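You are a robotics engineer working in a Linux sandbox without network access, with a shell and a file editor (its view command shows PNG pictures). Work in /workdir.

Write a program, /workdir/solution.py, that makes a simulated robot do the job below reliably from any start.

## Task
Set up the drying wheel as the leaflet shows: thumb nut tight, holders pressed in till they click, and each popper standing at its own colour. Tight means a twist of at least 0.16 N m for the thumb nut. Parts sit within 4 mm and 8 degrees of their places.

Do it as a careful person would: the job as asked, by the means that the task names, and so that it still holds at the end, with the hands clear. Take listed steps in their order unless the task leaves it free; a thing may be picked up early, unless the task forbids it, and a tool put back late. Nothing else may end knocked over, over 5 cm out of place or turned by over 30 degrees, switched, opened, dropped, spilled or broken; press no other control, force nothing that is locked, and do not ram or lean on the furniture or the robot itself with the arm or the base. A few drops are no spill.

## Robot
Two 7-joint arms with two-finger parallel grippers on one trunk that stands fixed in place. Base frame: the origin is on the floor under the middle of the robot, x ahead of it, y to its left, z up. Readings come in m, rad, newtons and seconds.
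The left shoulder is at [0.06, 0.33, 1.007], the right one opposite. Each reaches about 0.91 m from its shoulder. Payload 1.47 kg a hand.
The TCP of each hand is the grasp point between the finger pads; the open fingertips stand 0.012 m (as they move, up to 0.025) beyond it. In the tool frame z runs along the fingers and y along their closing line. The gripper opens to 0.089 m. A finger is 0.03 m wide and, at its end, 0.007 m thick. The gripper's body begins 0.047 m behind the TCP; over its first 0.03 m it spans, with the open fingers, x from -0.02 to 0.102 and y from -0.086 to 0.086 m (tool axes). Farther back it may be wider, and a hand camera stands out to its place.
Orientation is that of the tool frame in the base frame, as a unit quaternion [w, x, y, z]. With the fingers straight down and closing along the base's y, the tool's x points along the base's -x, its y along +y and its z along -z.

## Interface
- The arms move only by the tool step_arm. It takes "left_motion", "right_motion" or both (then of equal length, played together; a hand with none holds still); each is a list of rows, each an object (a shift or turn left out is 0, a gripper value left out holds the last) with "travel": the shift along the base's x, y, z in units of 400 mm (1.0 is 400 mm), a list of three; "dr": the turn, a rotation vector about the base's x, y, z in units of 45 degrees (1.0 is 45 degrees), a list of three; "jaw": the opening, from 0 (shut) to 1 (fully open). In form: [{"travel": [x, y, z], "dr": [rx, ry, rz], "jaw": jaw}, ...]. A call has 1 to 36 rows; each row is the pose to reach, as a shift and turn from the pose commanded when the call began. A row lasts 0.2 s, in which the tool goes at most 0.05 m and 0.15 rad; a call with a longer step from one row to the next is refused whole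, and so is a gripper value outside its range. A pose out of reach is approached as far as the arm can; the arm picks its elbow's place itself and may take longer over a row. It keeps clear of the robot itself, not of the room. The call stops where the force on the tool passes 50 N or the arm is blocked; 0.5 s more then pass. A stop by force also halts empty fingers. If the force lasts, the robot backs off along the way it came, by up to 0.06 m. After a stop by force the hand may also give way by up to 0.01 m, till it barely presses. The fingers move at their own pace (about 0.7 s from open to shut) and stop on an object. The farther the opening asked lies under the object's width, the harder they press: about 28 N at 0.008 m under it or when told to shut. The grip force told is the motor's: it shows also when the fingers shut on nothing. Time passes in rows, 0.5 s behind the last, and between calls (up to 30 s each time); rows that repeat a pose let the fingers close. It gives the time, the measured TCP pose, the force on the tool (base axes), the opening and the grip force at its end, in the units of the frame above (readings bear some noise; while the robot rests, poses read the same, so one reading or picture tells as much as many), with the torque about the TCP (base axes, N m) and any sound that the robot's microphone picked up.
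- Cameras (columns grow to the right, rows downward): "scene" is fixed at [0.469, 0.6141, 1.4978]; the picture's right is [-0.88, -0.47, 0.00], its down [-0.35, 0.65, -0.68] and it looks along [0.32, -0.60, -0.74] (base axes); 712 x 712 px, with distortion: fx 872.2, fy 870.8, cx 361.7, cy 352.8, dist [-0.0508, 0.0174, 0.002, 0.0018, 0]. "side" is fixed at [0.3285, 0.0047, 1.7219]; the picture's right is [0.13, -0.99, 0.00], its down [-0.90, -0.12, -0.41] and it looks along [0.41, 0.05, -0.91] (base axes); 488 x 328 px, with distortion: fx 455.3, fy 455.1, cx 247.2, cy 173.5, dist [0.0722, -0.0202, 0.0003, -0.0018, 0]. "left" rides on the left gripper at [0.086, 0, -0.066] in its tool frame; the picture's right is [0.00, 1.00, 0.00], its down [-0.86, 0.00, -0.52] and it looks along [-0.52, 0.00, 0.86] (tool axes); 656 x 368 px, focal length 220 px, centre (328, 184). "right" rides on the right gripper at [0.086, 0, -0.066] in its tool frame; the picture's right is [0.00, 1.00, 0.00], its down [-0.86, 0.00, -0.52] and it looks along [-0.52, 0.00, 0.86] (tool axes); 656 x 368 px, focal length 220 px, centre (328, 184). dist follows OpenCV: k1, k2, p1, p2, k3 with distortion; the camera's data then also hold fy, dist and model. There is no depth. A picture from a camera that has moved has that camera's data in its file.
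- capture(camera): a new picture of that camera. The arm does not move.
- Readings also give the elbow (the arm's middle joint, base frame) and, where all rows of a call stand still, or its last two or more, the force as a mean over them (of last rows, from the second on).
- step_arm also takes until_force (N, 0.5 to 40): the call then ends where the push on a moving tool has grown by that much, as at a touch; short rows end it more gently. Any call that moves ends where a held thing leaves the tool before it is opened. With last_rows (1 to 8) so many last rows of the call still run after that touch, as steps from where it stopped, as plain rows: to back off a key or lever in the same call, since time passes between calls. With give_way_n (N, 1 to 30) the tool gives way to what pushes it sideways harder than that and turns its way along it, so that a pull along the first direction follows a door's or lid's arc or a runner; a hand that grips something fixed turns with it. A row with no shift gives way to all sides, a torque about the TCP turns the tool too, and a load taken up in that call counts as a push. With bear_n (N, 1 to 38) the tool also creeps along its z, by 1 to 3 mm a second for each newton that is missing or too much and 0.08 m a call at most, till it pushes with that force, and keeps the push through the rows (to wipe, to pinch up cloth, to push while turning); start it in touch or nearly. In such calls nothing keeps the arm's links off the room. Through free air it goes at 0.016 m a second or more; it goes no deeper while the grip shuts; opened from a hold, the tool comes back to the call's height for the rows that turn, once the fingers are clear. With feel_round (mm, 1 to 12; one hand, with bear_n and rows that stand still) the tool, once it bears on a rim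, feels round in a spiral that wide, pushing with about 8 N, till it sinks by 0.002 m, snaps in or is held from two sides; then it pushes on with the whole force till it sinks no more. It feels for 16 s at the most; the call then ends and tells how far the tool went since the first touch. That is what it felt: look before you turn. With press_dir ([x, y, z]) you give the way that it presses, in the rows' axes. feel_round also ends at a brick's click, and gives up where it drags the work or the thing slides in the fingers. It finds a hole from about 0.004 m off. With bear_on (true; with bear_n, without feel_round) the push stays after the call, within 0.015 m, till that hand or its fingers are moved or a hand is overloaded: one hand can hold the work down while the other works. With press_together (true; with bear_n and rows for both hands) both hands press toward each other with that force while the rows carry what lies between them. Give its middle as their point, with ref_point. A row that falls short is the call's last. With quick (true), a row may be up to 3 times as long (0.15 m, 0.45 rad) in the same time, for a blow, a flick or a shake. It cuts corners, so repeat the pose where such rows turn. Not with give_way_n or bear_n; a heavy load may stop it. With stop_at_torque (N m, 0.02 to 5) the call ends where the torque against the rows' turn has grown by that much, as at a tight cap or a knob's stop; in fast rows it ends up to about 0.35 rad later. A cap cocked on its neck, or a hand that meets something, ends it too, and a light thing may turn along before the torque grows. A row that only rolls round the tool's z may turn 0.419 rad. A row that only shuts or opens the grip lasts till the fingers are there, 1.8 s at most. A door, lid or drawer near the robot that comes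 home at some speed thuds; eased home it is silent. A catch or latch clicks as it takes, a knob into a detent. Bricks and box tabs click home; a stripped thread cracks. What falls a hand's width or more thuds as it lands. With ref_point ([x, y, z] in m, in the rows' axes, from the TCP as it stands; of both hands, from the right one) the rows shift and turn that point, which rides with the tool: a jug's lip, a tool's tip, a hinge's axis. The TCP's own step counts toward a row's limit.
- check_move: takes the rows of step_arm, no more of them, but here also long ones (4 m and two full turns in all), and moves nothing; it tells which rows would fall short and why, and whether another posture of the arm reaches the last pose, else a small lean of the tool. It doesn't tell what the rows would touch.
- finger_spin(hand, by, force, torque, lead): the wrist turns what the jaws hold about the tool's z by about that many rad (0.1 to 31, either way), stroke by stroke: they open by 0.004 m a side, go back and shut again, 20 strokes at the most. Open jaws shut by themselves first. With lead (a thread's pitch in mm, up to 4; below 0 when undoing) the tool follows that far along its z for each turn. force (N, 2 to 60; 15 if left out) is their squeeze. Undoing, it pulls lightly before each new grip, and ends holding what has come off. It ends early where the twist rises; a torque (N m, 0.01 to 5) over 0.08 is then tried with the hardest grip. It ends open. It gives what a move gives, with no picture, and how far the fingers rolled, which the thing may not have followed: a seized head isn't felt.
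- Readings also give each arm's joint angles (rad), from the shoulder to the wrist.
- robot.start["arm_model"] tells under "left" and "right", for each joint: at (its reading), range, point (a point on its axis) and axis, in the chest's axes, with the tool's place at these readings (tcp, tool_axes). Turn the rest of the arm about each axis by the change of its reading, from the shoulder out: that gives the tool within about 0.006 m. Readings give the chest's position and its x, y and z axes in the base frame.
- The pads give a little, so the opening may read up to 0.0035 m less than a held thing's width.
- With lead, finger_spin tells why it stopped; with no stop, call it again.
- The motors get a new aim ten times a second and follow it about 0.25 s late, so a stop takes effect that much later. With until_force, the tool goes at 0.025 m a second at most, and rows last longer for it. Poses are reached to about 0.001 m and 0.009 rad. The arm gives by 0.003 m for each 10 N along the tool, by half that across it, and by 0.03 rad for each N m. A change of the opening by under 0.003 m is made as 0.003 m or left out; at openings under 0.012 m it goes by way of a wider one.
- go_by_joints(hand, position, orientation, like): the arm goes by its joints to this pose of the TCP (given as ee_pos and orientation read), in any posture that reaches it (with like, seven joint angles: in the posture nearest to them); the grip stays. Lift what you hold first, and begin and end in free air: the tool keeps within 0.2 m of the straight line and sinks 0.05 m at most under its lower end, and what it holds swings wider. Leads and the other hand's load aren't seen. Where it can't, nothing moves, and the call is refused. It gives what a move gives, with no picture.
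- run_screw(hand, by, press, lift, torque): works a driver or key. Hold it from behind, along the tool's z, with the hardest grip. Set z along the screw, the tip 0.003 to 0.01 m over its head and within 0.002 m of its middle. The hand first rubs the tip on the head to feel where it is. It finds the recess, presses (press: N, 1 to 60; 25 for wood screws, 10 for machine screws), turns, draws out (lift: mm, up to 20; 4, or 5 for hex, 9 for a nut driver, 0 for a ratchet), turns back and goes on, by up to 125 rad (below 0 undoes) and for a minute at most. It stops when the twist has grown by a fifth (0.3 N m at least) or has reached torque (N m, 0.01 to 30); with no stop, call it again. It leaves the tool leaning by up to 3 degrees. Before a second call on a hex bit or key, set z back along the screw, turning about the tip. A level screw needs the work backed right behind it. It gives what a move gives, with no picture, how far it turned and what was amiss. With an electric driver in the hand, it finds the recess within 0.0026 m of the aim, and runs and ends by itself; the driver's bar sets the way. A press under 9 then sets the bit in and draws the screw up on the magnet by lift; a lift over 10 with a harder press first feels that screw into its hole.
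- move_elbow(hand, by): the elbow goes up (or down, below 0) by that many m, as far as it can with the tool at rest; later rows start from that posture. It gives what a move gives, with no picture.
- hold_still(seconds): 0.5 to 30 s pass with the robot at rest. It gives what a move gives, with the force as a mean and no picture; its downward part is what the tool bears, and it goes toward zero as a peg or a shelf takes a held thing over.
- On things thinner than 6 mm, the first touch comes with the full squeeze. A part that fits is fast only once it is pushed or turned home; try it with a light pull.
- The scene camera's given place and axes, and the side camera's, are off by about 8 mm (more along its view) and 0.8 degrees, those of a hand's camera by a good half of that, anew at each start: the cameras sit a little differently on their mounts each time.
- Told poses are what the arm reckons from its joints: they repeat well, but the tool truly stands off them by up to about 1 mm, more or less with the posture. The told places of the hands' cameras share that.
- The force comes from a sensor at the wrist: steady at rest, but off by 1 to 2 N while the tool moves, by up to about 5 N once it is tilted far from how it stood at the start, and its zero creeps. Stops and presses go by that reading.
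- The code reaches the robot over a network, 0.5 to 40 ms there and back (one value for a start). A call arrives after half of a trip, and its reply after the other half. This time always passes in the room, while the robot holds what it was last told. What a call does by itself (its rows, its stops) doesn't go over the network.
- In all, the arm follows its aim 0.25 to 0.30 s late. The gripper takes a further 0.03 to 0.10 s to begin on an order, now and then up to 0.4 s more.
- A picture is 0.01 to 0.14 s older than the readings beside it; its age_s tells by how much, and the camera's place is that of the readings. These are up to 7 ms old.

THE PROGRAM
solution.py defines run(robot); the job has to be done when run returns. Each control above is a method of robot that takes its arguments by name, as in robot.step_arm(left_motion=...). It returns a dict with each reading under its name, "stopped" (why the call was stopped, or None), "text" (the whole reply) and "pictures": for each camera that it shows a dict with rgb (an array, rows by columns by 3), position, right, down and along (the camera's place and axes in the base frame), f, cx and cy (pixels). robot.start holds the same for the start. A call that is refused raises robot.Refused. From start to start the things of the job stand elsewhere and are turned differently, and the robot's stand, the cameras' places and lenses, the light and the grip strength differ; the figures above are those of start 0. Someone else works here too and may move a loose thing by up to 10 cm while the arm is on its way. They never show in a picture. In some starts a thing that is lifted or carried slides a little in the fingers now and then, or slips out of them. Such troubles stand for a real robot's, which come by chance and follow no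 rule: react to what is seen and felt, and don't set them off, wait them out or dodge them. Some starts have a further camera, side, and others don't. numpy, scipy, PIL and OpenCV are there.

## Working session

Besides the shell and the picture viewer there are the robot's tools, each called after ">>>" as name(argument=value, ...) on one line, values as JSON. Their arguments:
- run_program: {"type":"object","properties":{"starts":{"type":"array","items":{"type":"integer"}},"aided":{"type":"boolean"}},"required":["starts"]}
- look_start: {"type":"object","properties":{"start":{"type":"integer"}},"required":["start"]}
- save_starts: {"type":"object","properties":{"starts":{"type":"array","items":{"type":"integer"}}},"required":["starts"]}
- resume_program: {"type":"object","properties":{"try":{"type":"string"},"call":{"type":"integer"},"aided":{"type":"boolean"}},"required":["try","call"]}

Start 0 reads:
t: 0.0
left_ee_pos: [0.4062, 0.2215, 1.0449]
left_orientation: [0.0, 0.0, 1.0, 0.0]
left_contact_force: [0.0, 0.0, 0.0]
left_moment: [0.0, 0.0, 0.0]
left_finger_gap: 0.0887
left_finger_force: 0.1
left_joint angles: [0.649, -0.414, -0.284, 2.203, -0.117, 1.339, -2.728]
left_elbow: [0.012, 0.385, 1.296]
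right_ee_pos: [0.4422, -0.1373, 1.0229]
right_orientation: [0.0, 0.001, 1.0, 0.0]
right_contact_force: [0.0, 0.0, 0.0]
right_moment: [0.0, 0.0, 0.0]
right_finger_gap: 0.0887
right_finger_force: 0.0
right_joint angles: [0.948, -0.188, -0.443, 2.059, -0.084, 1.253, -2.602]
right_elbow: [0.074, -0.35, 1.304]
chest position: [-0.0, 0.0001, 1.0071]
chest axes: [[1.0, 0.0, 0.0], [0.0, 1.0, 0.0], [0.0, 0.0, 1.0]]
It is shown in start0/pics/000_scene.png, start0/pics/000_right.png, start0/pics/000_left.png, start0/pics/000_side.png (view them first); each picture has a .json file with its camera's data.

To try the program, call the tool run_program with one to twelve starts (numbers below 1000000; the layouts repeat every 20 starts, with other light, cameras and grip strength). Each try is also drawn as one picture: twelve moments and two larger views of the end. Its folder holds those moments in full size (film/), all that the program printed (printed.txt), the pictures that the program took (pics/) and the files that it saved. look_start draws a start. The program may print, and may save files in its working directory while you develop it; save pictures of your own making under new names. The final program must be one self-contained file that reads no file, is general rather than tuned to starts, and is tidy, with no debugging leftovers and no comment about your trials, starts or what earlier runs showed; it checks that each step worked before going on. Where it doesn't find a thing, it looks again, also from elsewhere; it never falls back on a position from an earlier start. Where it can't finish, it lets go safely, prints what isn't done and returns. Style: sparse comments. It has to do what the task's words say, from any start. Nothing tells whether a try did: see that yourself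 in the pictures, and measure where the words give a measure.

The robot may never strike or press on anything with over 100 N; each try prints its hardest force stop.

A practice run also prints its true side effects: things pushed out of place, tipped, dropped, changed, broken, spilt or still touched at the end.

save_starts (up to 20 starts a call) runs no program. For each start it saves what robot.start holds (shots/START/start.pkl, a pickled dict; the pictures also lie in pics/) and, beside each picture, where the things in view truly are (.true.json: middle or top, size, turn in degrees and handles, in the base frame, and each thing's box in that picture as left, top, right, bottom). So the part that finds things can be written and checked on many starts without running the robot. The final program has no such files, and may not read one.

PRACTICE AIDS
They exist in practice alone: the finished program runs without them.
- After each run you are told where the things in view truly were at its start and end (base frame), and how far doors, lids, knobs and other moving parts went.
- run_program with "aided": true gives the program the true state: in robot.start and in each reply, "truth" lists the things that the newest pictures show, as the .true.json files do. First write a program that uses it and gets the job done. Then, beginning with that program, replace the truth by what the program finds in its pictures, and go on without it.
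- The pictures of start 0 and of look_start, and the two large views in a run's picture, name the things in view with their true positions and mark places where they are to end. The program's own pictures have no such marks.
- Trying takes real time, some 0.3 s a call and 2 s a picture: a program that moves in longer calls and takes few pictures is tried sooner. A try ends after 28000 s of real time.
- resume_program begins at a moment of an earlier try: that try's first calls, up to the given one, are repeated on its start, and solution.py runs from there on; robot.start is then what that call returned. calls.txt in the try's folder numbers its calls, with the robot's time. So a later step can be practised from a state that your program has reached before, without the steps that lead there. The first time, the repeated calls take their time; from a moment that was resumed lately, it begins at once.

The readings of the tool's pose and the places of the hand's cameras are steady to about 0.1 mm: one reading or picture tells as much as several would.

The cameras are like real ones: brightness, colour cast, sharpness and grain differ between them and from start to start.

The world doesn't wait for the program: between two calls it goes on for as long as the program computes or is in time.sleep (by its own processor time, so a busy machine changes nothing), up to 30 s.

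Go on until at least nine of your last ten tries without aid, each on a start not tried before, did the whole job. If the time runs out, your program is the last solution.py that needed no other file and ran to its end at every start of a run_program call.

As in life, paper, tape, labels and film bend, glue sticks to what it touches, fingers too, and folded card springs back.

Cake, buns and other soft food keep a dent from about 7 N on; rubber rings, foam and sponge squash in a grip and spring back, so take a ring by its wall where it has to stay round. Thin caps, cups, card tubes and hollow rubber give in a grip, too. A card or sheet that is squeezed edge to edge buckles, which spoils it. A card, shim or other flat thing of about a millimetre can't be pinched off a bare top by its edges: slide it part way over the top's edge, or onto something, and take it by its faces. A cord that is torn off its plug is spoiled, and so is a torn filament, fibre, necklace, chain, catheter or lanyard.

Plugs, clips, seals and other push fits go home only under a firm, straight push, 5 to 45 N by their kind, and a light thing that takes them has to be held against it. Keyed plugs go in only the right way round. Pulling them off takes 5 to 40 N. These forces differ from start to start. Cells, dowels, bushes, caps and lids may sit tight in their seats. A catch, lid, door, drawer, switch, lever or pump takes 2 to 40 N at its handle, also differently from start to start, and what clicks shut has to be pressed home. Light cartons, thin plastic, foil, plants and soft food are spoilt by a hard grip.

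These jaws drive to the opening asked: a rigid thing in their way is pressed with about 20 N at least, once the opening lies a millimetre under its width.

```bash
cd /workdir; ls -laR . | head -50; for f in start0/pics/*.json; do echo $f; cat $f; echo; done; nproc; free -g; python3 -c "import cv2, scipy, numpy; print(cv2.__version__, scipy.__version__, numpy.__version__)"; pip list 2>/dev/null
```

```text
.:
total 16
drwxr-xr-x  4 agent agent 4096 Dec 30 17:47 .
drwxr-xr-x 22 root  root  4096 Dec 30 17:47 ..
drwxr-xr-x  2 agent agent 4096 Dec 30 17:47 pics
drwxr-xr-x  3 agent agent 4096 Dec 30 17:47 start0

./pics:
total 8
drwxr-xr-x 2 agent agent 4096 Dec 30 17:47 .
drwxr-xr-x 4 agent agent 4096 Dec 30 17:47 ..

./start0:
total 12
drwxr-xr-x 3 agent agent 4096 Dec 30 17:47 .
drwxr-xr-x 4 agent agent 4096 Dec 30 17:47 ..
drwxr-xr-x 2 agent agent 4096 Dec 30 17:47 pics

./start0/pics:
total 1480
drwxr-xr-x 2 agent agent   4096 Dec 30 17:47 .
drwxr-xr-x 3 agent agent   4096 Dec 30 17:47 ..
-rw-r--r-- 1 agent agent    196 Jan  1  1970 000_left.json
-rw-r--r-- 1 agent agent 305594 Jan  1  1970 000_left.png
-rw-r--r-- 1 agent agent    196 Jan  1  1970 000_right.json
-rw-r--r-- 1 agent agent 291062 Jan  1  1970 000_right.png
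-rw-r--r-- 1 agent agent    273 Jan  1  1970 000_scene.json
-rw-r--r-- 1 agent agent 627188 Jan  1  1970 000_scene.png
-rw-r--r-- 1 agent agent    277 Jan  1  1970 000_side.json
-rw-r--r-- 1 agent agent 254795 Jan  1  1970 000_side.png
start0/pics/000_left.json
{"position": [0.3202, 0.2217, 1.1112], "right": [0.0001, 1.0, -0.0016], "down": [0.8559, 0.0006, 0.5172], "along": [0.5172, -0.0014, -0.8559], "f": 219.8, "cx": 328.0, "cy": 184.0, "age_s": 0.034}
start0/pics/000_right.json
{"position": [0.356, -0.1372, 1.0898], "right": [0.002, 1.0, -0.0017], "down": [0.8558, -0.0008, 0.5172], "along": [0.5172, -0.0025, -0.8558], "f": 219.8, "cx": 328.0, "cy": 184.0, "age_s": 0.045}
start0/pics/000_scene.json
{"position": [0.469, 0.6141, 1.4978], "right": [-0.883, -0.4693, 0.0], "down": [-0.3461, 0.6511, -0.6755], "along": [0.317, -0.5965, -0.7374], "f": 872.2, "cx": 361.7, "cy": 352.8, "fy": 870.8, "dist": [-0.0508, 0.0174, 0.002, 0.0018, 0], "model": "radial", "age_s": 0.095}
start0/pics/000_side.json
{"position": [0.3285, 0.0047, 1.7219], "right": [0.1291, -0.9916, 0.0], "down": [-0.9045, -0.1178, -0.4099], "along": [0.4064, 0.0529, -0.9121], "f": 455.3, "cx": 247.2, "cy": 173.5, "fy": 455.1, "dist": [0.0722, -0.0202, 0.0003, -0.0018, 0], "model": "radial", "age_s": 0.095}
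2
               total        used        free      shared  buff/cache   available
Mem:               3           0           3           0           0           3
Swap:              0           0           0
4.12.0 1.16.1 2.3.5
```

View /workdir/start0/pics/000_scene.png

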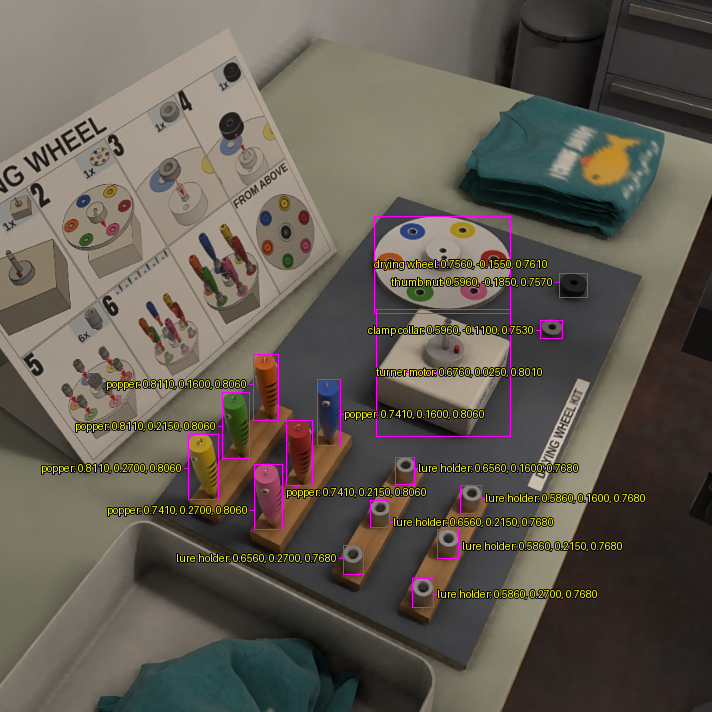

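View /workdir/start0/pics/000_right.png

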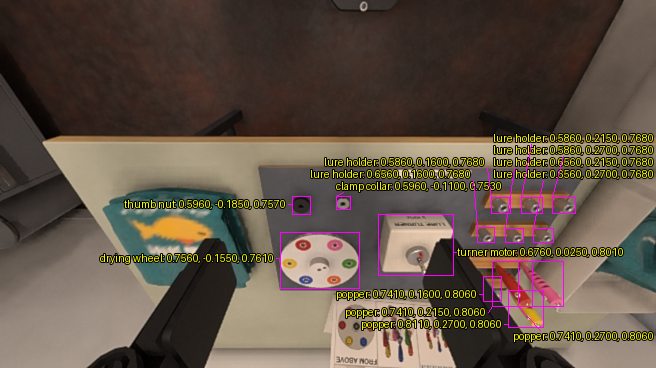

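View /workdir/start0/pics/000_left.png

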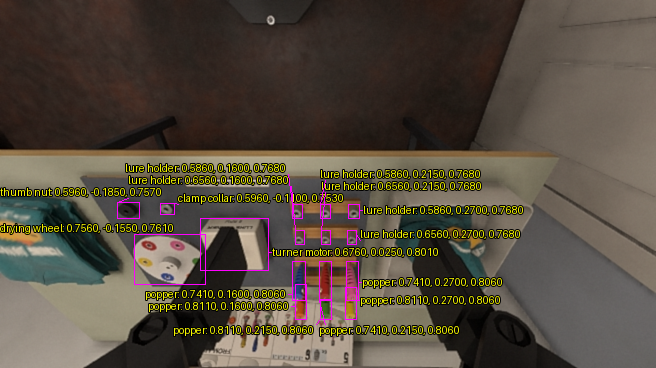

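View /workdir/start0/pics/000_side.png

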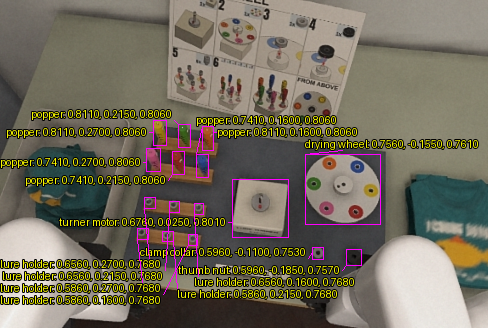

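>>> save_starts(starts=[0,1,2,3,4,5,6,7,8,9,10,11,12,13,14,15,16,17,18,19])

```text
shots/0: start.pkl, pics/000_scene.true.json, pics/000_right.true.json, pics/000_left.true.json, pics/000_side.true.json
shots/1: start.pkl, pics/000_scene.true.json, pics/000_right.true.json, pics/000_left.true.json, pics/000_side.true.json
shots/2: start.pkl, pics/000_scene.true.json, pics/000_right.true.json, pics/000_left.true.json, pics/000_side.true.json
shots/3: start.pkl, pics/000_scene.true.json, pics/000_right.true.json, pics/000_left.true.json, pics/000_side.true.json
shots/4: start.pkl, pics/000_scene.true.json, pics/000_right.true.json, pics/000_left.true.json, pics/000_side.true.json
shots/5: start.pkl, pics/000_scene.true.json, pics/000_right.true.json, pics/000_left.true.json, pics/000_side.true.json
shots/6: start.pkl, pics/000_scene.true.json, pics/000_right.true.json, pics/000_left.true.json, pics/000_side.true.json
shots/7: start.pkl, pics/000_scene.true.json, pics/000_right.true.json, pics/000_left.true.json, pics/000_side.true.json
shots/8: start.pkl, pics/000_scene.true.json, pics/000_right.true.json, pics/000_left.true.json, pics/000_side.true.json
shots/9: start.pkl, pics/000_scene.true.json, pics/000_right.true.json, pics/000_left.true.json, pics/000_side.true.json
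shots/10: start.pkl, pics/000_scene.true.json, pics/000_right.true.json, pics/000_left.true.json, pics/000_side.true.json
shots/11: start.pkl, pics/000_scene.true.json, pics/000_right.true.json, pics/000_left.true.json, pics/000_side.true.json
shots/12: start.pkl, pics/000_scene.true.json, pics/000_right.true.json, pics/000_left.true.json, pics/000_side.true.json
shots/13: start.pkl, pics/000_scene.true.json, pics/000_right.true.json, pics/000_left.true.json, pics/000_side.true.json
shots/14: start.pkl, pics/000_scene.true.json, pics/000_right.true.json, pics/000_left.true.json, pics/000_side.true.json
shots/15: start.pkl, pics/000_scene.true.json, pics/000_right.true.json, pics/000_left.true.json, pics/000_side.true.json
shots/16: start.pkl, pics/000_scene.true.json, pics/000_right.true.json, pics/000_left.true.json, pics/000_side.true.json
shots/17: start.pkl, pics/000_scene.true.json, pics/000_right.true.json, pics/000_left.true.json, pics/000_side.true.json
shots/18: start.pkl, pics/000_scene.true.json, pics/000_right.true.json, pics/000_left.true.json, pics/000_side.true.json
shots/19: start.pkl, pics/000_scene.true.json, pics/000_right.true.json, pics/000_left.true.json, pics/000_side.true.json
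```

```bash
cd /workdir; ls -R shots | head -40; cat shots/0/pics/*scene*.true.json; python3 -c "
import pickle
d=pickle.load(open('shots/0/start.pkl','rb'))
for k,v in d.items():
    if k=='pictures':
        for c,p in v.items(): print(c,{a:(b if a!='rgb' else b.shape) for a,b in p.items()})
    else: print(k,repr(v))
"
```

```text
shots:
0
1
10
11
12
13
14
15
16
17
18
19
2
3
4
5
6
7
8
9

shots/0:
pics
start.pkl

shots/0/pics:
000_left.json
000_left.png
000_left.true.json
000_right.json
000_right.png
000_right.true.json
000_scene.json
000_scene.png
000_scene.true.json
000_side.json
000_side.png
000_side.true.json

{"time_s": 0.0, "things": [{"name": "turner motor", "centre": [0.676, 0.025, 0.801], "size": [0.11, 0.11, 0.103], "yaw": -90.0, "tilt": 0, "foot_top_z": [0.749, 0.852], "box": [376, 309, 510, 436]}, {"name": "drying wheel", "centre": [0.756, -0.155, 0.761], "size": [0.17, 0.17, 0.024], "yaw": -150.0, "tilt": 0, "foot_top_z": [0.749, 0.773], "box": [374, 216, 510, 313]}, {"name": "clamp collar", "centre": [0.596, -0.11, 0.753], "size": [0.024, 0.024, 0.008], "yaw": -90.0, "tilt": 0, "foot_top_z": [0.749, 0.757], "box": [540, 320, 562, 338]}, {"name": "popper", "centre": [0.741, 0.215, 0.806], "size": [0.022, 0.022, 0.106], "yaw": 60.0, "tilt": 0, "foot_top_z": [0.753, 0.859], "box": [286, 420, 312, 485]}, {"name": "popper", "centre": [0.811, 0.27, 0.806], "size": [0.022, 0.022, 0.106], "yaw": 85.0, "tilt": 0, "foot_top_z": [0.753, 0.859], "box": [188, 434, 218, 499]}, {"name": "popper", "centre": [0.741, 0.16, 0.806], "size": [0.022, 0.022, 0.106], "yaw": 110.0, "tilt": 0, "foot_top_z": [0.753, 0.859], "box": [317, 379, 340, 445]}, {"name": "popper", "centre": [0.811, 0.16, 0.806], "size": [0.022, 0.022, 0.106], "yaw": 60.0, "tilt": 0, "foot_top_z": [0.753,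 0.859], "box": [253, 354, 278, 420]}, {"name": "popper", "centre": [0.811, 0.215, 0.806], "size": [0.022, 0.022, 0.106], "yaw": 85.0, "tilt": 0, "foot_top_z": [0.753, 0.859], "box": [222, 392, 249, 458]}, {"name": "popper", "centre": [0.741, 0.27, 0.806], "size": [0.022, 0.022, 0.106], "yaw": 110.0, "tilt": 0, "foot_top_z": [0.753, 0.859], "box": [254, 464, 282, 529]}, {"name": "thumb nut", "centre": [0.596, -0.185, 0.757], "size": [0.032, 0.032, 0.016], "yaw": -90.0, "tilt": 0, "foot_top_z": [0.749, 0.765], "box": [559, 273, 587, 297]}, {"name": "lure holder", "centre": [0.656, 0.27, 0.768], "size": [0.018, 0.018, 0.03], "yaw": -90.0, "tilt": 0, "foot_top_z": [0.753, 0.783], "box": [343, 545, 363, 574]}, {"name": "lure holder", "centre": [0.656, 0.215, 0.768], "size": [0.018, 0.018, 0.03], "yaw": -90.0, "tilt": 0, "foot_top_z": [0.753, 0.783], "box": [370, 500, 389, 527]}, {"name": "lure holder", "centre": [0.656, 0.16, 0.768], "size": [0.018, 0.018, 0.03], "yaw": -90.0, "tilt": 0, "foot_top_z": [0.753, 0.783], "box": [395, 457, 414, 484]}, {"name": "lure holder", "centre": [0.586, 0.27, 0.768], "size": [0.018, 0.018, 0.03], "yaw": -90.0, "tilt": 0, "foot_top_z": [0.753, 0.783], "box": [412, 578, 433, 607]}, {"name": "lure holder", "centre": [0.586, 0.215, 0.768], "size": [0.018, 0.018, 0.03], "yaw": -90.0, "tilt": 0, "foot_top_z": [0.753, 0.783], "box": [437, 529, 458, 558]}, {"name": "lure holder", "centre": [0.586, 0.16, 0.768], "size": [0.018, 0.018, 0.03], "yaw": -90.0, "tilt": 0, "foot_top_z": [0.753, 0.783], "box": [460, 485, 481, 513]}]}stopped None
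text 't: 0.0\nleft_ee_pos: [0.4062, 0.2215, 1.0449]\nleft_orientation: [0.0, 0.0, 1.0, 0.0]\nleft_contact_force: [0.0, 0.0, 0.0]\nleft_moment: [0.0, 0.0, 0.0]\nleft_finger_gap: 0.0887\nleft_finger_force: 0.1\nleft_joint angles: [0.649, -0.414, -0.284, 2.203, -0.117, 1.339, -2.728]\nleft_elbow: [0.012, 0.385, 1.296]\nright_ee_pos: [0.4422, -0.1373, 1.0229]\nright_orientation: [0.0, 0.001, 1.0, 0.0]\nright_contact_force: [0.0, 0.0, 0.0]\nright_moment: [0.0, 0.0, 0.0]\nright_finger_gap: 0.0887\nright_finger_force: 0.0\nright_joint angles: [0.948, -0.188, -0.443, 2.059, -0.084, 1.253, -2.602]\nright_elbow: [0.074, -0.35, 1.304]\nchest position: [-0.0, 0.0001, 1.0071]\nchest axes: [[1.0, 0.0, 0.0], [0.0, 1.0, 0.0], [0.0, 0.0, 1.0]]'
t 0.0
left_ee_pos [0.4062, 0.2215, 1.0449]
left_orientation [0.0, 0.0, 1.0, 0.0]
left_contact_force [0.0, 0.0, 0.0]
left_moment [0.0, 0.0, 0.0]
left_finger_gap 0.0887
left_finger_force 0.1
left_joint angles [0.649, -0.414, -0.284, 2.203, -0.117, 1.339, -2.728]
left_elbow [0.012, 0.385, 1.296]
right_ee_pos [0.4422, -0.1373, 1.0229]
right_orientation [0.0, 0.001, 1.0, 0.0]
right_contact_force [0.0, 0.0, 0.0]
right_moment [0.0, 0.0, 0.0]
right_finger_gap 0.0887
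right_finger_force 0.0
right_joint angles [0.948, -0.188, -0.443, 2.059, -0.084, 1.253, -2.602]
right_elbow [0.074, -0.35, 1.304]
chest position [-0.0, 0.0001, 1.0071]
chest axes [[1.0, 0.0, 0.0], [0.0, 1.0, 0.0], [0.0, 0.0, 1.0]]
scene {'position': array([0.469 , 0.6141, 1.4978]), 'right': array([-0.883 , -0.4693,  0.    ]), 'down': array([-0.3461,  0.6511, -0.6755]), 'along': array([ 0.317 , -0.5965, -0.7374]), 'f': 872.2, 'cx': 361.7, 'cy': 352.8, 'fy': 870.8, 'dist': array([-0.0508,  0.0174,  0.002 ,  0.0018,  0.    ]), 'model': 'radial', 'age_s': 0.095, 'rgb': (712, 712, 3)}
right {'position': array([ 0.356 , -0.1372,  1.0898]), 'right': array([ 0.002 ,  1.    , -0.0017]), 'down': array([ 8.558e-01, -8.000e-04,  5.172e-01]), 'along': array([ 0.5172, -0.0025, -0.8558]), 'f': 219.8, 'cx': 328.0, 'cy': 184.0, 'age_s': 0.045, 'rgb': (368, 656, 3)}
left {'position': array([0.3202, 0.2217, 1.1112]), 'right': array([ 1.0e-04,  1.0e+00, -1.6e-03]), 'down': array([8.559e-01, 6.000e-04, 5.172e-01]), 'along': array([ 0.5172, -0.0014, -0.8559]), 'f': 219.8, 'cx': 328.0, 'cy': 184.0, 'age_s': 0.034, 'rgb': (368, 656, 3)}
side {'position': array([0.3285, 0.0047, 1.7219]), 'right': array([ 0.1291, -0.9916,  0.    ]), 'down': array([-0.9045, -0.1178, -0.4099]), 'along': array([ 0.4064,  0.0529, -0.9121]), 'f': 455.3, 'cx': 247.2, 'cy': 173.5, 'fy': 455.1, 'dist': array([ 0.0722, -0.0202,  0.0003, -0.0018,  0.    ]), 'model': 'radial', 'age_s': 0.095, 'rgb': (328, 488, 3)}
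arm_model {'left': {'at': [0.64891, -0.41399, -0.28449, 2.2033, -0.11624, 1.33867, -2.7276], 'range': [[-3.05433, 3.05433], [-2.02458, 2.05949], [-3.05433, 3.05433], [-0.05236, 3.15905], [-3.05433, 3.05433], [-1.65806, 3.10669], [-3.05433, 3.05433]], 'point': [[0.06, 0.33, 0.0], [0.06, 0.33, 0.0], [-0.0339, 0.4012, 0.2682], [0.0118, 0.3851, 0.2885], [0.3367, 0.2521, 0.2847], [0.3367, 0.2521, 0.2847], [0.4063, 0.2215, 0.1877]], 'axis': [[0.0, 0.0, -1.0], [0.6043, 0.7968, 0.0], [0.3205, -0.2431, -0.9155], [0.3753, 0.92, -0.1129], [-0.891, 0.3916, 0.2299], [0.4024, 0.9155, 0.0], [-0.0002, 0.0001, 1.0]], 'slides': [False, False, False, False, False, False, False], 'tcp': [0.4063, 0.2215, 0.0379], 'tool_axes': [[-1.0, 0.0, -0.0002], [0.0, 1.0, -0.0001], [0.0002, -0.0001, -1.0]]}, 'right': {'at': [0.94841, -0.1878, -0.44349, 2.06019, -0.08465, 1.25245, -2.60159], 'range': [[-3.05433, 3.05433], [-2.02458, 2.05949], [-3.05433, 3.05433], [-0.05236, 3.15905], [-3.05433, 3.05433], [-1.65806, 3.10669], [-3.05433, 3.05433]], 'point': [[0.06, -0.33, 0.0], [0.06, -0.33, 0.0], [0.0281, -0.3744, 0.2879], [0.0736, -0.3497, 0.2967], [0.377, -0.1762, 0.2628], [0.377, -0.1762, 0.2628], [0.4423, -0.1373, 0.1658]], 'axis': [[0.0, 0.0, 1.0], [-0.8125, 0.583, 0.0], [-0.1088, -0.1516, 0.9824], [-0.4881, 0.8691, 0.0801], [0.8155, 0.4868, -0.3131], [-0.5126, 0.8586, -0.0002], [0.0, -0.0002, -1.0]], 'slides': [False, False, False, False, False, False, False], 'tcp': [0.4423, -0.1373, 0.016], 'tool_axes': [[-1.0, 0.0018, 0.0], [0.0018, 1.0, -0.0002], [0.0, -0.0002, -1.0]]}}
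```

```bash
cd /workdir; mkdir -p tmp; cat > tmp/summ.py <<'E'
import json,glob,pickle,numpy as np,cv2
for s in range(20):
    d=pickle.load(open(f'shots/{s}/start.pkl','rb'))
    T={}
    for f in glob.glob(f'shots/{s}/pics/*.true.json'):
        for t in json.load(open(f))['things']:
            T[(t['name'],tuple(t['centre']))]=t
    print('==',s,list(d['pictures']),d['left_ee_pos'],d['right_ee_pos'],d['chest position'], d['pictures']['scene']['position'], d['pictures']['scene']['rgb'].shape, d['pictures']['left']['rgb'].shape,d['pictures']['left']['f'])
    for n in ['turner motor','drying wheel','clamp collar','thumb nut','lure holder','popper']:
        L=[t for k,t in sorted(T.items()) if k[0]==n]
        print('  ',n,L[0]['size'],L[0]['foot_top_z'],[(t['centre'][0],t['centre'][1],t['yaw']) for t in L])
    print('  other',[k for k in T if k[0] not in ['turner motor','drying wheel','clamp collar','thumb nut','lure holder','popper']])
E
python3 tmp/summ.py
python3 - <<'E'
import cv2,numpy as np
for cam,sz in (('scene',(480,480)),('side',(488,328))):
  for k in range(2):
    ims=[cv2.resize(cv2.imread(f'/workdir/shots/{s}/pics/000_{cam}.png'),sz) for s in range(k*10,k*10+10)]
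    ims+= [np.zeros_like(ims[0])]*2
    cv2.imwrite(f'/workdir/tmp/m_{cam}{k}.png',np.vstack([np.hstack(ims[i*4:i*4+4]) for i in range(3)]))
E
```

```text
== 0 ['scene', 'right', 'left', 'side'] [0.4062, 0.2215, 1.0449] [0.4422, -0.1373, 1.0229] [-0.0, 0.0001, 1.0071] [0.469  0.6141 1.4978] (712, 712, 3) (368, 656, 3) 219.8
   turner motor [0.11, 0.11, 0.103] [0.749, 0.852] [(0.676, 0.025, -90.0)]
   drying wheel [0.17, 0.17, 0.024] [0.749, 0.773] [(0.756, -0.155, -150.0)]
   clamp collar [0.024, 0.024, 0.008] [0.749, 0.757] [(0.596, -0.11, -90.0)]
   thumb nut [0.032, 0.032, 0.016] [0.749, 0.765] [(0.596, -0.185, -90.0)]
   lure holder [0.018, 0.018, 0.03] [0.753, 0.783] [(0.586, 0.16, -90.0), (0.586, 0.215, -90.0), (0.586, 0.27, -90.0), (0.656, 0.16, -90.0), (0.656, 0.215, -90.0), (0.656, 0.27, -90.0)]
   popper [0.022, 0.022, 0.106] [0.753, 0.859] [(0.741, 0.16, 110.0), (0.741, 0.215, 60.0), (0.741, 0.27, 110.0), (0.811, 0.16, 60.0), (0.811, 0.215, 85.0), (0.811, 0.27, 85.0)]
  other []
== 1 ['scene', 'right', 'left', 'side'] [0.3909, 0.2475, 1.0484] [0.3749, -0.1134, 1.1119] [0.0002, 0.0001, 1.0071] [0.3266 0.4061 1.6249] (712, 712, 3) (368, 656, 3) 219.8
   turner motor [0.11, 0.11, 0.103] [0.749, 0.852] [(0.676, 0.025, -90.0)]
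   drying wheel [0.17, 0.17, 0.024] [0.749, 0.773] [(0.756, -0.155, -150.0)]
   clamp collar [0.024, 0.024, 0.008] [0.749, 0.757] [(0.596, -0.11, -90.0)]
   thumb nut [0.032, 0.032, 0.016] [0.749, 0.765] [(0.596, -0.185, -90.0)]
   lure holder [0.018, 0.018, 0.03] [0.753, 0.783] [(0.586, 0.16, -90.0), (0.586, 0.215, -90.0), (0.586, 0.27, -90.0), (0.656, 0.16, -90.0), (0.656, 0.215, -90.0), (0.656, 0.27, -90.0)]
   popper [0.022, 0.022, 0.106] [0.753, 0.859] [(0.741, 0.16, 110.0), (0.741, 0.215, 60.0), (0.741, 0.27, 110.0), (0.811, 0.16, 60.0), (0.811, 0.215, 85.0), (0.811, 0.27, 85.0)]
  other []
== 2 ['scene', 'right', 'left', 'side'] [0.423, 0.1889, 1.0638] [0.3767, -0.1062, 1.1087] [0.0002, -0.0, 1.0071] [ 0.3829 -0.4151  1.6234] (712, 712, 3) (368, 656, 3) 219.8
   turner motor [0.11, 0.11, 0.103] [0.749, 0.852] [(0.676, 0.025, -90.0)]
   drying wheel [0.17, 0.17, 0.024] [0.749, 0.773] [(0.756, -0.155, -150.0)]
   clamp collar [0.024, 0.024, 0.008] [0.749, 0.757] [(0.596, -0.11, -90.0)]
   thumb nut [0.032, 0.032, 0.016] [0.749, 0.765] [(0.596, -0.185, -90.0)]
   lure holder [0.018, 0.018, 0.03] [0.753, 0.783] [(0.586, 0.16, -90.0), (0.586, 0.215, -90.0), (0.586, 0.27, -90.0), (0.656, 0.16, -90.0), (0.656, 0.215, -90.0), (0.656, 0.27, -90.0)]
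   popper [0.022, 0.022, 0.106] [0.753, 0.859] [(0.741, 0.16, 110.0), (0.741, 0.215, 60.0), (0.741, 0.27, 110.0), (0.811, 0.16, 60.0), (0.811, 0.215, 85.0), (0.811, 0.27, 85.0)]
  other []
== 3 ['scene', 'right', 'left', 'side'] [0.404, 0.2256, 1.0487] [0.3816, -0.0857, 1.0577] [0.0001, -0.0002, 1.0069] [0.453  0.6446 1.4634] (712, 712, 3) (368, 656, 3) 219.8
   turner motor [0.11, 0.11, 0.103] [0.749, 0.852] [(0.676, 0.025, -90.0)]
   drying wheel [0.17, 0.17, 0.024] [0.749, 0.773] [(0.756, -0.155, -150.0)]
   clamp collar [0.024, 0.024, 0.008] [0.749, 0.757] [(0.596, -0.11, -90.0)]
   thumb nut [0.032, 0.032, 0.016] [0.749, 0.765] [(0.596, -0.185, -90.0)]
   lure holder [0.018, 0.018, 0.03] [0.753, 0.783] [(0.586, 0.16, -90.0), (0.586, 0.215, -90.0), (0.586, 0.27, -90.0), (0.656, 0.16, -90.0), (0.656, 0.215, -90.0), (0.656, 0.27, -90.0)]
   popper [0.022, 0.022, 0.106] [0.753, 0.859] [(0.741, 0.16, 110.0), (0.741, 0.215, 60.0), (0.741, 0.27, 110.0), (0.811, 0.16, 60.0), (0.811, 0.215, 85.0), (0.811, 0.27, 85.0)]
  other []
== 4 ['scene', 'right', 'left', 'side'] [0.3385, 0.1956, 1.1157] [0.381, -0.0897, 1.0868] [0.0, 0.0, 1.007] [0.5075 0.7351 1.373 ] (712, 712, 3) (368, 656, 3) 219.8
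   turner motor [0.11, 0.11, 0.103] [0.749, 0.852] [(0.676, 0.025, -90.0)]
   drying wheel [0.17, 0.17, 0.024] [0.749, 0.773] [(0.756, -0.155, -150.0)]
   clamp collar [0.024, 0.024, 0.008] [0.749, 0.757] [(0.596, -0.11, -90.0)]
   thumb nut [0.032, 0.032, 0.016] [0.749, 0.765] [(0.596, -0.185, -90.0)]
   lure holder [0.018, 0.018, 0.03] [0.753, 0.783] [(0.586, 0.16, -90.0), (0.586, 0.215, -90.0), (0.586, 0.27, -90.0), (0.656, 0.16, -90.0), (0.656, 0.215, -90.0), (0.656, 0.27, -90.0)]
   popper [0.022, 0.022, 0.106] [0.753, 0.859] [(0.741, 0.16, 110.0), (0.741, 0.215, 60.0), (0.741, 0.27, 110.0), (0.811, 0.16, 60.0), (0.811, 0.215, 85.0), (0.811, 0.27, 85.0)]
  other []
== 5 ['scene', 'right', 'left', 'side'] [0.383, 0.2604, 1.0992] [0.3741, -0.1154, 1.0909] [-0.0, -0.0001, 1.007] [ 0.4544 -0.553   1.5353] (712, 712, 3) (368, 656, 3) 219.8
   turner motor [0.11, 0.11, 0.103] [0.749, 0.852] [(0.676, 0.025, -90.0)]
   drying wheel [0.17, 0.17, 0.024] [0.749, 0.773] [(0.756, -0.155, -150.0)]
   clamp collar [0.024, 0.024, 0.008] [0.749, 0.757] [(0.596, -0.11, -90.0)]
   thumb nut [0.032, 0.032, 0.016] [0.749, 0.765] [(0.596, -0.185, -90.0)]
   lure holder [0.018, 0.018, 0.03] [0.753, 0.783] [(0.586, 0.16, -90.0), (0.586, 0.215, -90.0), (0.586, 0.27, -90.0), (0.656, 0.16, -90.0), (0.656, 0.215, -90.0), (0.656, 0.27, -90.0)]
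   popper [0.022, 0.022, 0.106] [0.753, 0.859] [(0.741, 0.16, 110.0), (0.741, 0.215, 60.0), (0.741, 0.27, 110.0), (0.811, 0.16, 60.0), (0.811, 0.215, 85.0), (0.811, 0.27, 85.0)]
  other []
== 6 ['scene', 'right', 'left', 'side'] [0.396, 0.2391, 1.1084] [0.3743, -0.1137, 1.1094] [-0.0, -0.0001, 1.0069] [ 0.2426 -0.5751  1.8995] (712, 712, 3) (368, 656, 3) 219.8
   turner motor [0.11, 0.11, 0.103] [0.749, 0.852] [(0.676, 0.025, -90.0)]
   drying wheel [0.17, 0.17, 0.024] [0.749, 0.773] [(0.756, -0.155, -150.0)]
   clamp collar [0.024, 0.024, 0.008] [0.749, 0.757] [(0.596, -0.11, -90.0)]
   thumb nut [0.032, 0.032, 0.016] [0.749, 0.765] [(0.596, -0.185, -90.0)]
   lure holder [0.018, 0.018, 0.03] [0.753, 0.783] [(0.586, 0.16, -90.0), (0.586, 0.215, -90.0), (0.586, 0.27, -90.0), (0.656, 0.16, -90.0), (0.656, 0.215, -90.0), (0.656, 0.27, -90.0)]
   popper [0.022, 0.022, 0.106] [0.753, 0.859] [(0.741, 0.16, 110.0), (0.741, 0.215, 60.0), (0.741, 0.27, 110.0), (0.811, 0.16, 60.0), (0.811, 0.215, 85.0), (0.811, 0.27, 85.0)]
  other []
== 7 ['scene', 'right', 'left', 'side'] [0.3829, 0.2599, 1.1157] [0.3838, -0.0752, 1.107] [-0.0, 0.0001, 1.007] [0.5246 0.5557 1.5668] (712, 712, 3) (368, 656, 3) 219.8
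   turner motor [0.11, 0.11, 0.103] [0.749, 0.852] [(0.676, 0.025, -90.0)]
   drying wheel [0.17, 0.17, 0.024] [0.749, 0.773] [(0.756, -0.155, -150.0)]
   clamp collar [0.024, 0.024, 0.008] [0.749, 0.757] [(0.596, -0.11, -90.0)]
   thumb nut [0.032, 0.032, 0.016] [0.749, 0.765] [(0.596, -0.185, -90.0)]
   lure holder [0.018, 0.018, 0.03] [0.753, 0.783] [(0.586, 0.16, -90.0), (0.586, 0.215, -90.0), (0.586, 0.27, -90.0), (0.656, 0.16, -90.0), (0.656, 0.215, -90.0), (0.656, 0.27, -90.0)]
   popper [0.022, 0.022, 0.106] [0.753, 0.859] [(0.741, 0.16, 110.0), (0.741, 0.215, 60.0), (0.741, 0.27, 110.0), (0.811, 0.16, 60.0), (0.811, 0.215, 85.0), (0.811, 0.27, 85.0)]
  other []
== 8 ['scene', 'right', 'left', 'side'] [0.3898, 0.2489, 1.0957] [0.3831, -0.0804, 1.0958] [0.0002, -0.0, 1.0072] [ 0.5173 -0.5619  1.5433] (712, 712, 3) (368, 656, 3) 219.8
   turner motor [0.11, 0.11, 0.103] [0.749, 0.852] [(0.676, 0.025, -90.0)]
   drying wheel [0.17, 0.17, 0.024] [0.749, 0.773] [(0.756, -0.155, -150.0)]
   clamp collar [0.024, 0.024, 0.008] [0.749, 0.757] [(0.596, -0.11, -90.0)]
   thumb nut [0.032, 0.032, 0.016] [0.749, 0.765] [(0.596, -0.185, -90.0)]
   lure holder [0.018, 0.018, 0.03] [0.753, 0.783] [(0.586, 0.16, -90.0), (0.586, 0.215, -90.0), (0.586, 0.27, -90.0), (0.656, 0.16, -90.0), (0.656, 0.215, -90.0), (0.656, 0.27, -90.0)]
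   popper [0.022, 0.022, 0.106] [0.753, 0.859] [(0.741, 0.16, 110.0), (0.741, 0.215, 60.0), (0.741, 0.27, 110.0), (0.811, 0.16, 60.0), (0.811, 0.215, 85.0), (0.811, 0.27, 85.0)]
  other []
== 9 ['scene', 'right', 'left', 'side'] [0.3926, 0.2447, 1.0845] [0.454, -0.0893, 1.0205] [-0.0001, 0.0001, 1.0068] [ 0.5483 -0.58    1.5297] (712, 712, 3) (368, 656, 3) 219.8
   turner motor [0.11, 0.11, 0.103] [0.749, 0.852] [(0.676, 0.025, -90.0)]
   drying wheel [0.17, 0.17, 0.024] [0.749, 0.773] [(0.756, -0.155, -150.0)]
   clamp collar [0.024, 0.024, 0.008] [0.749, 0.757] [(0.596, -0.11, -90.0)]
   thumb nut [0.032, 0.032, 0.016] [0.749, 0.765] [(0.596, -0.185, -90.0)]
   lure holder [0.018, 0.018, 0.03] [0.753, 0.783] [(0.586, 0.16, -90.0), (0.586, 0.215, -90.0), (0.586, 0.27, -90.0), (0.656, 0.16, -90.0), (0.656, 0.215, -90.0), (0.656, 0.27, -90.0)]
   popper [0.022, 0.022, 0.106] [0.753, 0.859] [(0.741, 0.16, 110.0), (0.741, 0.215, 60.0), (0.741, 0.27, 110.0), (0.811, 0.16, 60.0), (0.811, 0.215, 85.0), (0.811, 0.27, 85.0)]
  other []
== 10 ['scene', 'right', 'left', 'side'] [0.5808, 0.3212, 1.0199] [0.3728, -0.12, 1.0972] [0.0001, 0.0, 1.007] [ 0.3658 -0.564   1.4873] (712, 712, 3) (368, 656, 3) 219.8
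   turner motor [0.11, 0.11, 0.103] [0.749, 0.852] [(0.67, 0.027, -92.0)]
   drying wheel [0.17, 0.17, 0.024] [0.749, 0.773] [(0.745, -0.155, -152.0)]
   clamp collar [0.024, 0.024, 0.008] [0.749, 0.757] [(0.587, -0.105, -92.0)]
   thumb nut [0.032, 0.032, 0.016] [0.749, 0.765] [(0.584, -0.18, -92.0)]
   lure holder [0.018, 0.018, 0.03] [0.753, 0.783] [(0.584, 0.165, -92.0), (0.586, 0.22, -92.0), (0.587, 0.275, -92.0), (0.654, 0.163, -92.0), (0.656, 0.218, -92.0), (0.657, 0.273, -92.0)]
   popper [0.022, 0.022, 0.106] [0.753, 0.859] [(0.739, 0.161, 108.0), (0.741, 0.216, 58.0), (0.742, 0.27, 108.0), (0.809, 0.159, 58.0), (0.811, 0.214, 83.0), (0.812, 0.269, 83.0)]
  other []
== 11 ['scene', 'right', 'left', 'side'] [0.3987, 0.2345, 1.093] [0.3832, -0.0787, 1.1144] [0.0002, 0.0001, 1.0071] [ 0.2394 -0.8472  1.6453] (712, 712, 3) (368, 656, 3) 219.8
   turner motor [0.11, 0.11, 0.103] [0.749, 0.852] [(0.676, 0.025, -90.0)]
   drying wheel [0.17, 0.17, 0.024] [0.749, 0.773] [(0.756, -0.155, -150.0)]
   clamp collar [0.024, 0.024, 0.008] [0.749, 0.757] [(0.596, -0.11, -90.0)]
   thumb nut [0.032, 0.032, 0.016] [0.749, 0.765] [(0.596, -0.185, -90.0)]
   lure holder [0.018, 0.018, 0.03] [0.753, 0.783] [(0.586, 0.16, -90.0), (0.586, 0.215, -90.0), (0.586, 0.27, -90.0), (0.656, 0.16, -90.0), (0.656, 0.215, -90.0), (0.656, 0.27, -90.0)]
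   popper [0.022, 0.022, 0.106] [0.753, 0.859] [(0.741, 0.16, 110.0), (0.741, 0.215, 60.0), (0.741, 0.27, 110.0), (0.811, 0.16, 60.0), (0.811, 0.215, 85.0), (0.811, 0.27, 85.0)]
  other []
== 12 ['scene', 'right', 'left', 'side'] [0.3514, 0.1729, 1.106] [0.3844, -0.0759, 1.0609] [-0.0003, 0.0001, 1.007] [ 0.3083 -0.6789  1.8499] (712, 712, 3) (368, 656, 3) 219.8
   turner motor [0.11, 0.11, 0.103] [0.749, 0.852] [(0.676, 0.025, -90.0)]
   drying wheel [0.17, 0.17, 0.024] [0.749, 0.773] [(0.756, -0.155, -150.0)]
   clamp collar [0.024, 0.024, 0.008] [0.749, 0.757] [(0.596, -0.11, -90.0)]
   thumb nut [0.032, 0.032, 0.016] [0.749, 0.765] [(0.596, -0.185, -90.0)]
   lure holder [0.018, 0.018, 0.03] [0.753, 0.783] [(0.586, 0.16, -90.0), (0.586, 0.215, -90.0), (0.586, 0.27, -90.0), (0.656, 0.16, -90.0), (0.656, 0.215, -90.0), (0.656, 0.27, -90.0)]
   popper [0.022, 0.022, 0.106] [0.753, 0.859] [(0.741, 0.16, 110.0), (0.741, 0.215, 60.0), (0.741, 0.27, 110.0), (0.811, 0.16, 60.0), (0.811, 0.215, 85.0), (0.811, 0.27, 85.0)]
  other []
== 13 ['scene', 'right', 'left', 'side'] [0.4178, 0.1978, 1.0648] [0.4484, -0.114, 1.0533] [-0.0, 0.0, 1.007] [ 0.4729 -0.6568  1.4292] (712, 712, 3) (368, 656, 3) 219.8
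   turner motor [0.11, 0.11, 0.103] [0.749, 0.852] [(0.676, 0.025, -90.0)]
   drying wheel [0.17, 0.17, 0.024] [0.749, 0.773] [(0.756, -0.155, -150.0)]
   clamp collar [0.024, 0.024, 0.008] [0.749, 0.757] [(0.596, -0.11, -90.0)]
   thumb nut [0.032, 0.032, 0.016] [0.749, 0.765] [(0.596, -0.185, -90.0)]
   lure holder [0.018, 0.018, 0.03] [0.753, 0.783] [(0.586, 0.16, -90.0), (0.586, 0.215, -90.0), (0.586, 0.27, -90.0), (0.656, 0.16, -90.0), (0.656, 0.215, -90.0), (0.656, 0.27, -90.0)]
   popper [0.022, 0.022, 0.106] [0.753, 0.859] [(0.741, 0.16, 110.0), (0.741, 0.215, 60.0), (0.741, 0.27, 110.0), (0.811, 0.16, 60.0), (0.811, 0.215, 85.0), (0.811, 0.27, 85.0)]
  other []
== 14 ['scene', 'right', 'left', 'side'] [0.4199, 0.1942, 1.0825] [0.3753, -0.112, 1.0871] [-0.0, 0.0, 1.0071] [ 0.586  -0.654   1.4452] (712, 712, 3) (368, 656, 3) 219.8
   turner motor [0.11, 0.11, 0.103] [0.749, 0.852] [(0.676, 0.025, -90.0)]
   drying wheel [0.17, 0.17, 0.024] [0.749, 0.773] [(0.756, -0.155, -150.0)]
   clamp collar [0.024, 0.024, 0.008] [0.749, 0.757] [(0.596, -0.11, -90.0)]
   thumb nut [0.032, 0.032, 0.016] [0.749, 0.765] [(0.596, -0.185, -90.0)]
   lure holder [0.018, 0.018, 0.03] [0.753, 0.783] [(0.586, 0.16, -90.0), (0.586, 0.215, -90.0), (0.586, 0.27, -90.0), (0.656, 0.16, -90.0), (0.656, 0.215, -90.0), (0.656, 0.27, -90.0)]
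   popper [0.022, 0.022, 0.106] [0.753, 0.859] [(0.741, 0.16, 110.0), (0.741, 0.215, 60.0), (0.741, 0.27, 110.0), (0.811, 0.16, 60.0), (0.811, 0.215, 85.0), (0.811, 0.27, 85.0)]
  other []
== 15 ['scene', 'right', 'left', 'side'] [0.3774, 0.2669, 1.1151] [0.4519, -0.1, 1.0146] [0.0001, 0.0001, 1.007] [0.3363 0.6775 1.3623] (712, 712, 3) (368, 656, 3) 219.8
   turner motor [0.11, 0.11, 0.103] [0.749, 0.852] [(0.676, 0.025, -90.0)]
   drying wheel [0.17, 0.17, 0.024] [0.749, 0.773] [(0.756, -0.155, -150.0)]
   clamp collar [0.024, 0.024, 0.008] [0.749, 0.757] [(0.596, -0.11, -90.0)]
   thumb nut [0.032, 0.032, 0.016] [0.749, 0.765] [(0.596, -0.185, -90.0)]
   lure holder [0.018, 0.018, 0.03] [0.753, 0.783] [(0.586, 0.16, -90.0), (0.586, 0.215, -90.0), (0.586, 0.27, -90.0), (0.656, 0.16, -90.0), (0.656, 0.215, -90.0), (0.656, 0.27, -90.0)]
   popper [0.022, 0.022, 0.106] [0.753, 0.859] [(0.741, 0.16, 110.0), (0.741, 0.215, 60.0), (0.741, 0.27, 110.0), (0.811, 0.16, 60.0), (0.811, 0.215, 85.0), (0.811, 0.27, 85.0)]
  other []
== 16 ['scene', 'right', 'left', 'side'] [0.4674, 0.2411, 1.0356] [0.3705, -0.1271, 1.0831] [0.0, -0.0001, 1.0072] [ 0.4588 -0.5054  1.5775] (712, 712, 3) (368, 656, 3) 219.8
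   turner motor [0.11, 0.11, 0.103] [0.749, 0.852] [(0.676, 0.025, -90.0)]
   drying wheel [0.17, 0.17, 0.024] [0.749, 0.773] [(0.756, -0.155, -150.0)]
   clamp collar [0.024, 0.024, 0.008] [0.749, 0.757] [(0.596, -0.11, -90.0)]
   thumb nut [0.032, 0.032, 0.016] [0.749, 0.765] [(0.596, -0.185, -90.0)]
   lure holder [0.018, 0.018, 0.03] [0.753, 0.783] [(0.586, 0.16, -90.0), (0.586, 0.215, -90.0), (0.586, 0.27, -90.0), (0.656, 0.16, -90.0), (0.656, 0.215, -90.0), (0.656, 0.27, -90.0)]
   popper [0.022, 0.022, 0.106] [0.753, 0.859] [(0.741, 0.16, 110.0), (0.741, 0.215, 60.0), (0.741, 0.27, 110.0), (0.811, 0.16, 60.0), (0.811, 0.215, 85.0), (0.811, 0.27, 85.0)]
  other []
== 17 ['scene', 'right', 'left', 'side'] [0.3997, 0.2331, 1.0806] [0.4367, -0.1545, 1.0617] [-0.0, 0.0, 1.007] [0.5429 0.6514 1.4706] (712, 712, 3) (368, 656, 3) 219.8
   turner motor [0.11, 0.11, 0.103] [0.749, 0.852] [(0.676, 0.025, -90.0)]
   drying wheel [0.17, 0.17, 0.024] [0.749, 0.773] [(0.756, -0.155, -150.0)]
   clamp collar [0.024, 0.024, 0.008] [0.749, 0.757] [(0.596, -0.11, -90.0)]
   thumb nut [0.032, 0.032, 0.016] [0.749, 0.765] [(0.596, -0.185, -90.0)]
   lure holder [0.018, 0.018, 0.03] [0.753, 0.783] [(0.586, 0.16, -90.0), (0.586, 0.215, -90.0), (0.586, 0.27, -90.0), (0.656, 0.16, -90.0), (0.656, 0.215, -90.0), (0.656, 0.27, -90.0)]
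   popper [0.022, 0.022, 0.106] [0.753, 0.859] [(0.741, 0.16, 110.0), (0.741, 0.215, 60.0), (0.741, 0.27, 110.0), (0.811, 0.16, 60.0), (0.811, 0.215, 85.0), (0.811, 0.27, 85.0)]
  other []
== 18 ['scene', 'right', 'left', 'side'] [0.3948, 0.242, 1.0944] [0.4421, -0.1371, 1.0572] [-0.0, -0.0002, 1.0069] [0.432  0.7429 1.3451] (712, 712, 3) (368, 656, 3) 219.8
   turner motor [0.11, 0.11, 0.103] [0.749, 0.852] [(0.676, 0.025, -90.0)]
   drying wheel [0.17, 0.17, 0.024] [0.749, 0.773] [(0.756, -0.155, -150.0)]
   clamp collar [0.024, 0.024, 0.008] [0.749, 0.757] [(0.596, -0.11, -90.0)]
   thumb nut [0.032, 0.032, 0.016] [0.749, 0.765] [(0.596, -0.185, -90.0)]
   lure holder [0.018, 0.018, 0.03] [0.753, 0.783] [(0.586, 0.16, -90.0), (0.586, 0.215, -90.0), (0.586, 0.27, -90.0), (0.656, 0.16, -90.0), (0.656, 0.215, -90.0), (0.656, 0.27, -90.0)]
   popper [0.022, 0.022, 0.106] [0.753, 0.859] [(0.741, 0.16, 110.0), (0.741, 0.215, 60.0), (0.741, 0.27, 110.0), (0.811, 0.16, 60.0), (0.811, 0.215, 85.0), (0.811, 0.27, 85.0)]
  other []
== 19 ['scene', 'right', 'left', 'side'] [0.3827, 0.2605, 1.1111] [0.4422, -0.1357, 1.04] [0.0001, -0.0001, 1.007] [0.0706 0.8559 1.5472] (712, 712, 3) (368, 656, 3) 219.8
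   turner motor [0.11, 0.11, 0.103] [0.749, 0.852] [(0.676, 0.025, -90.0)]
   drying wheel [0.17, 0.17, 0.024] [0.749, 0.773] [(0.756, -0.155, -150.0)]
   clamp collar [0.024, 0.024, 0.008] [0.749, 0.757] [(0.596, -0.11, -90.0)]
   thumb nut [0.032, 0.032, 0.016] [0.749, 0.765] [(0.596, -0.185, -90.0)]
   lure holder [0.018, 0.018, 0.03] [0.753, 0.783] [(0.586, 0.16, -90.0), (0.586, 0.215, -90.0), (0.586, 0.27, -90.0), (0.656, 0.16, -90.0), (0.656, 0.215, -90.0), (0.656, 0.27, -90.0)]
   popper [0.022, 0.022, 0.106] [0.753, 0.859] [(0.741, 0.16, 110.0), (0.741, 0.215, 60.0), (0.741, 0.27, 110.0), (0.811, 0.16, 60.0), (0.811, 0.215, 85.0), (0.811, 0.27, 85.0)]
  other []
```

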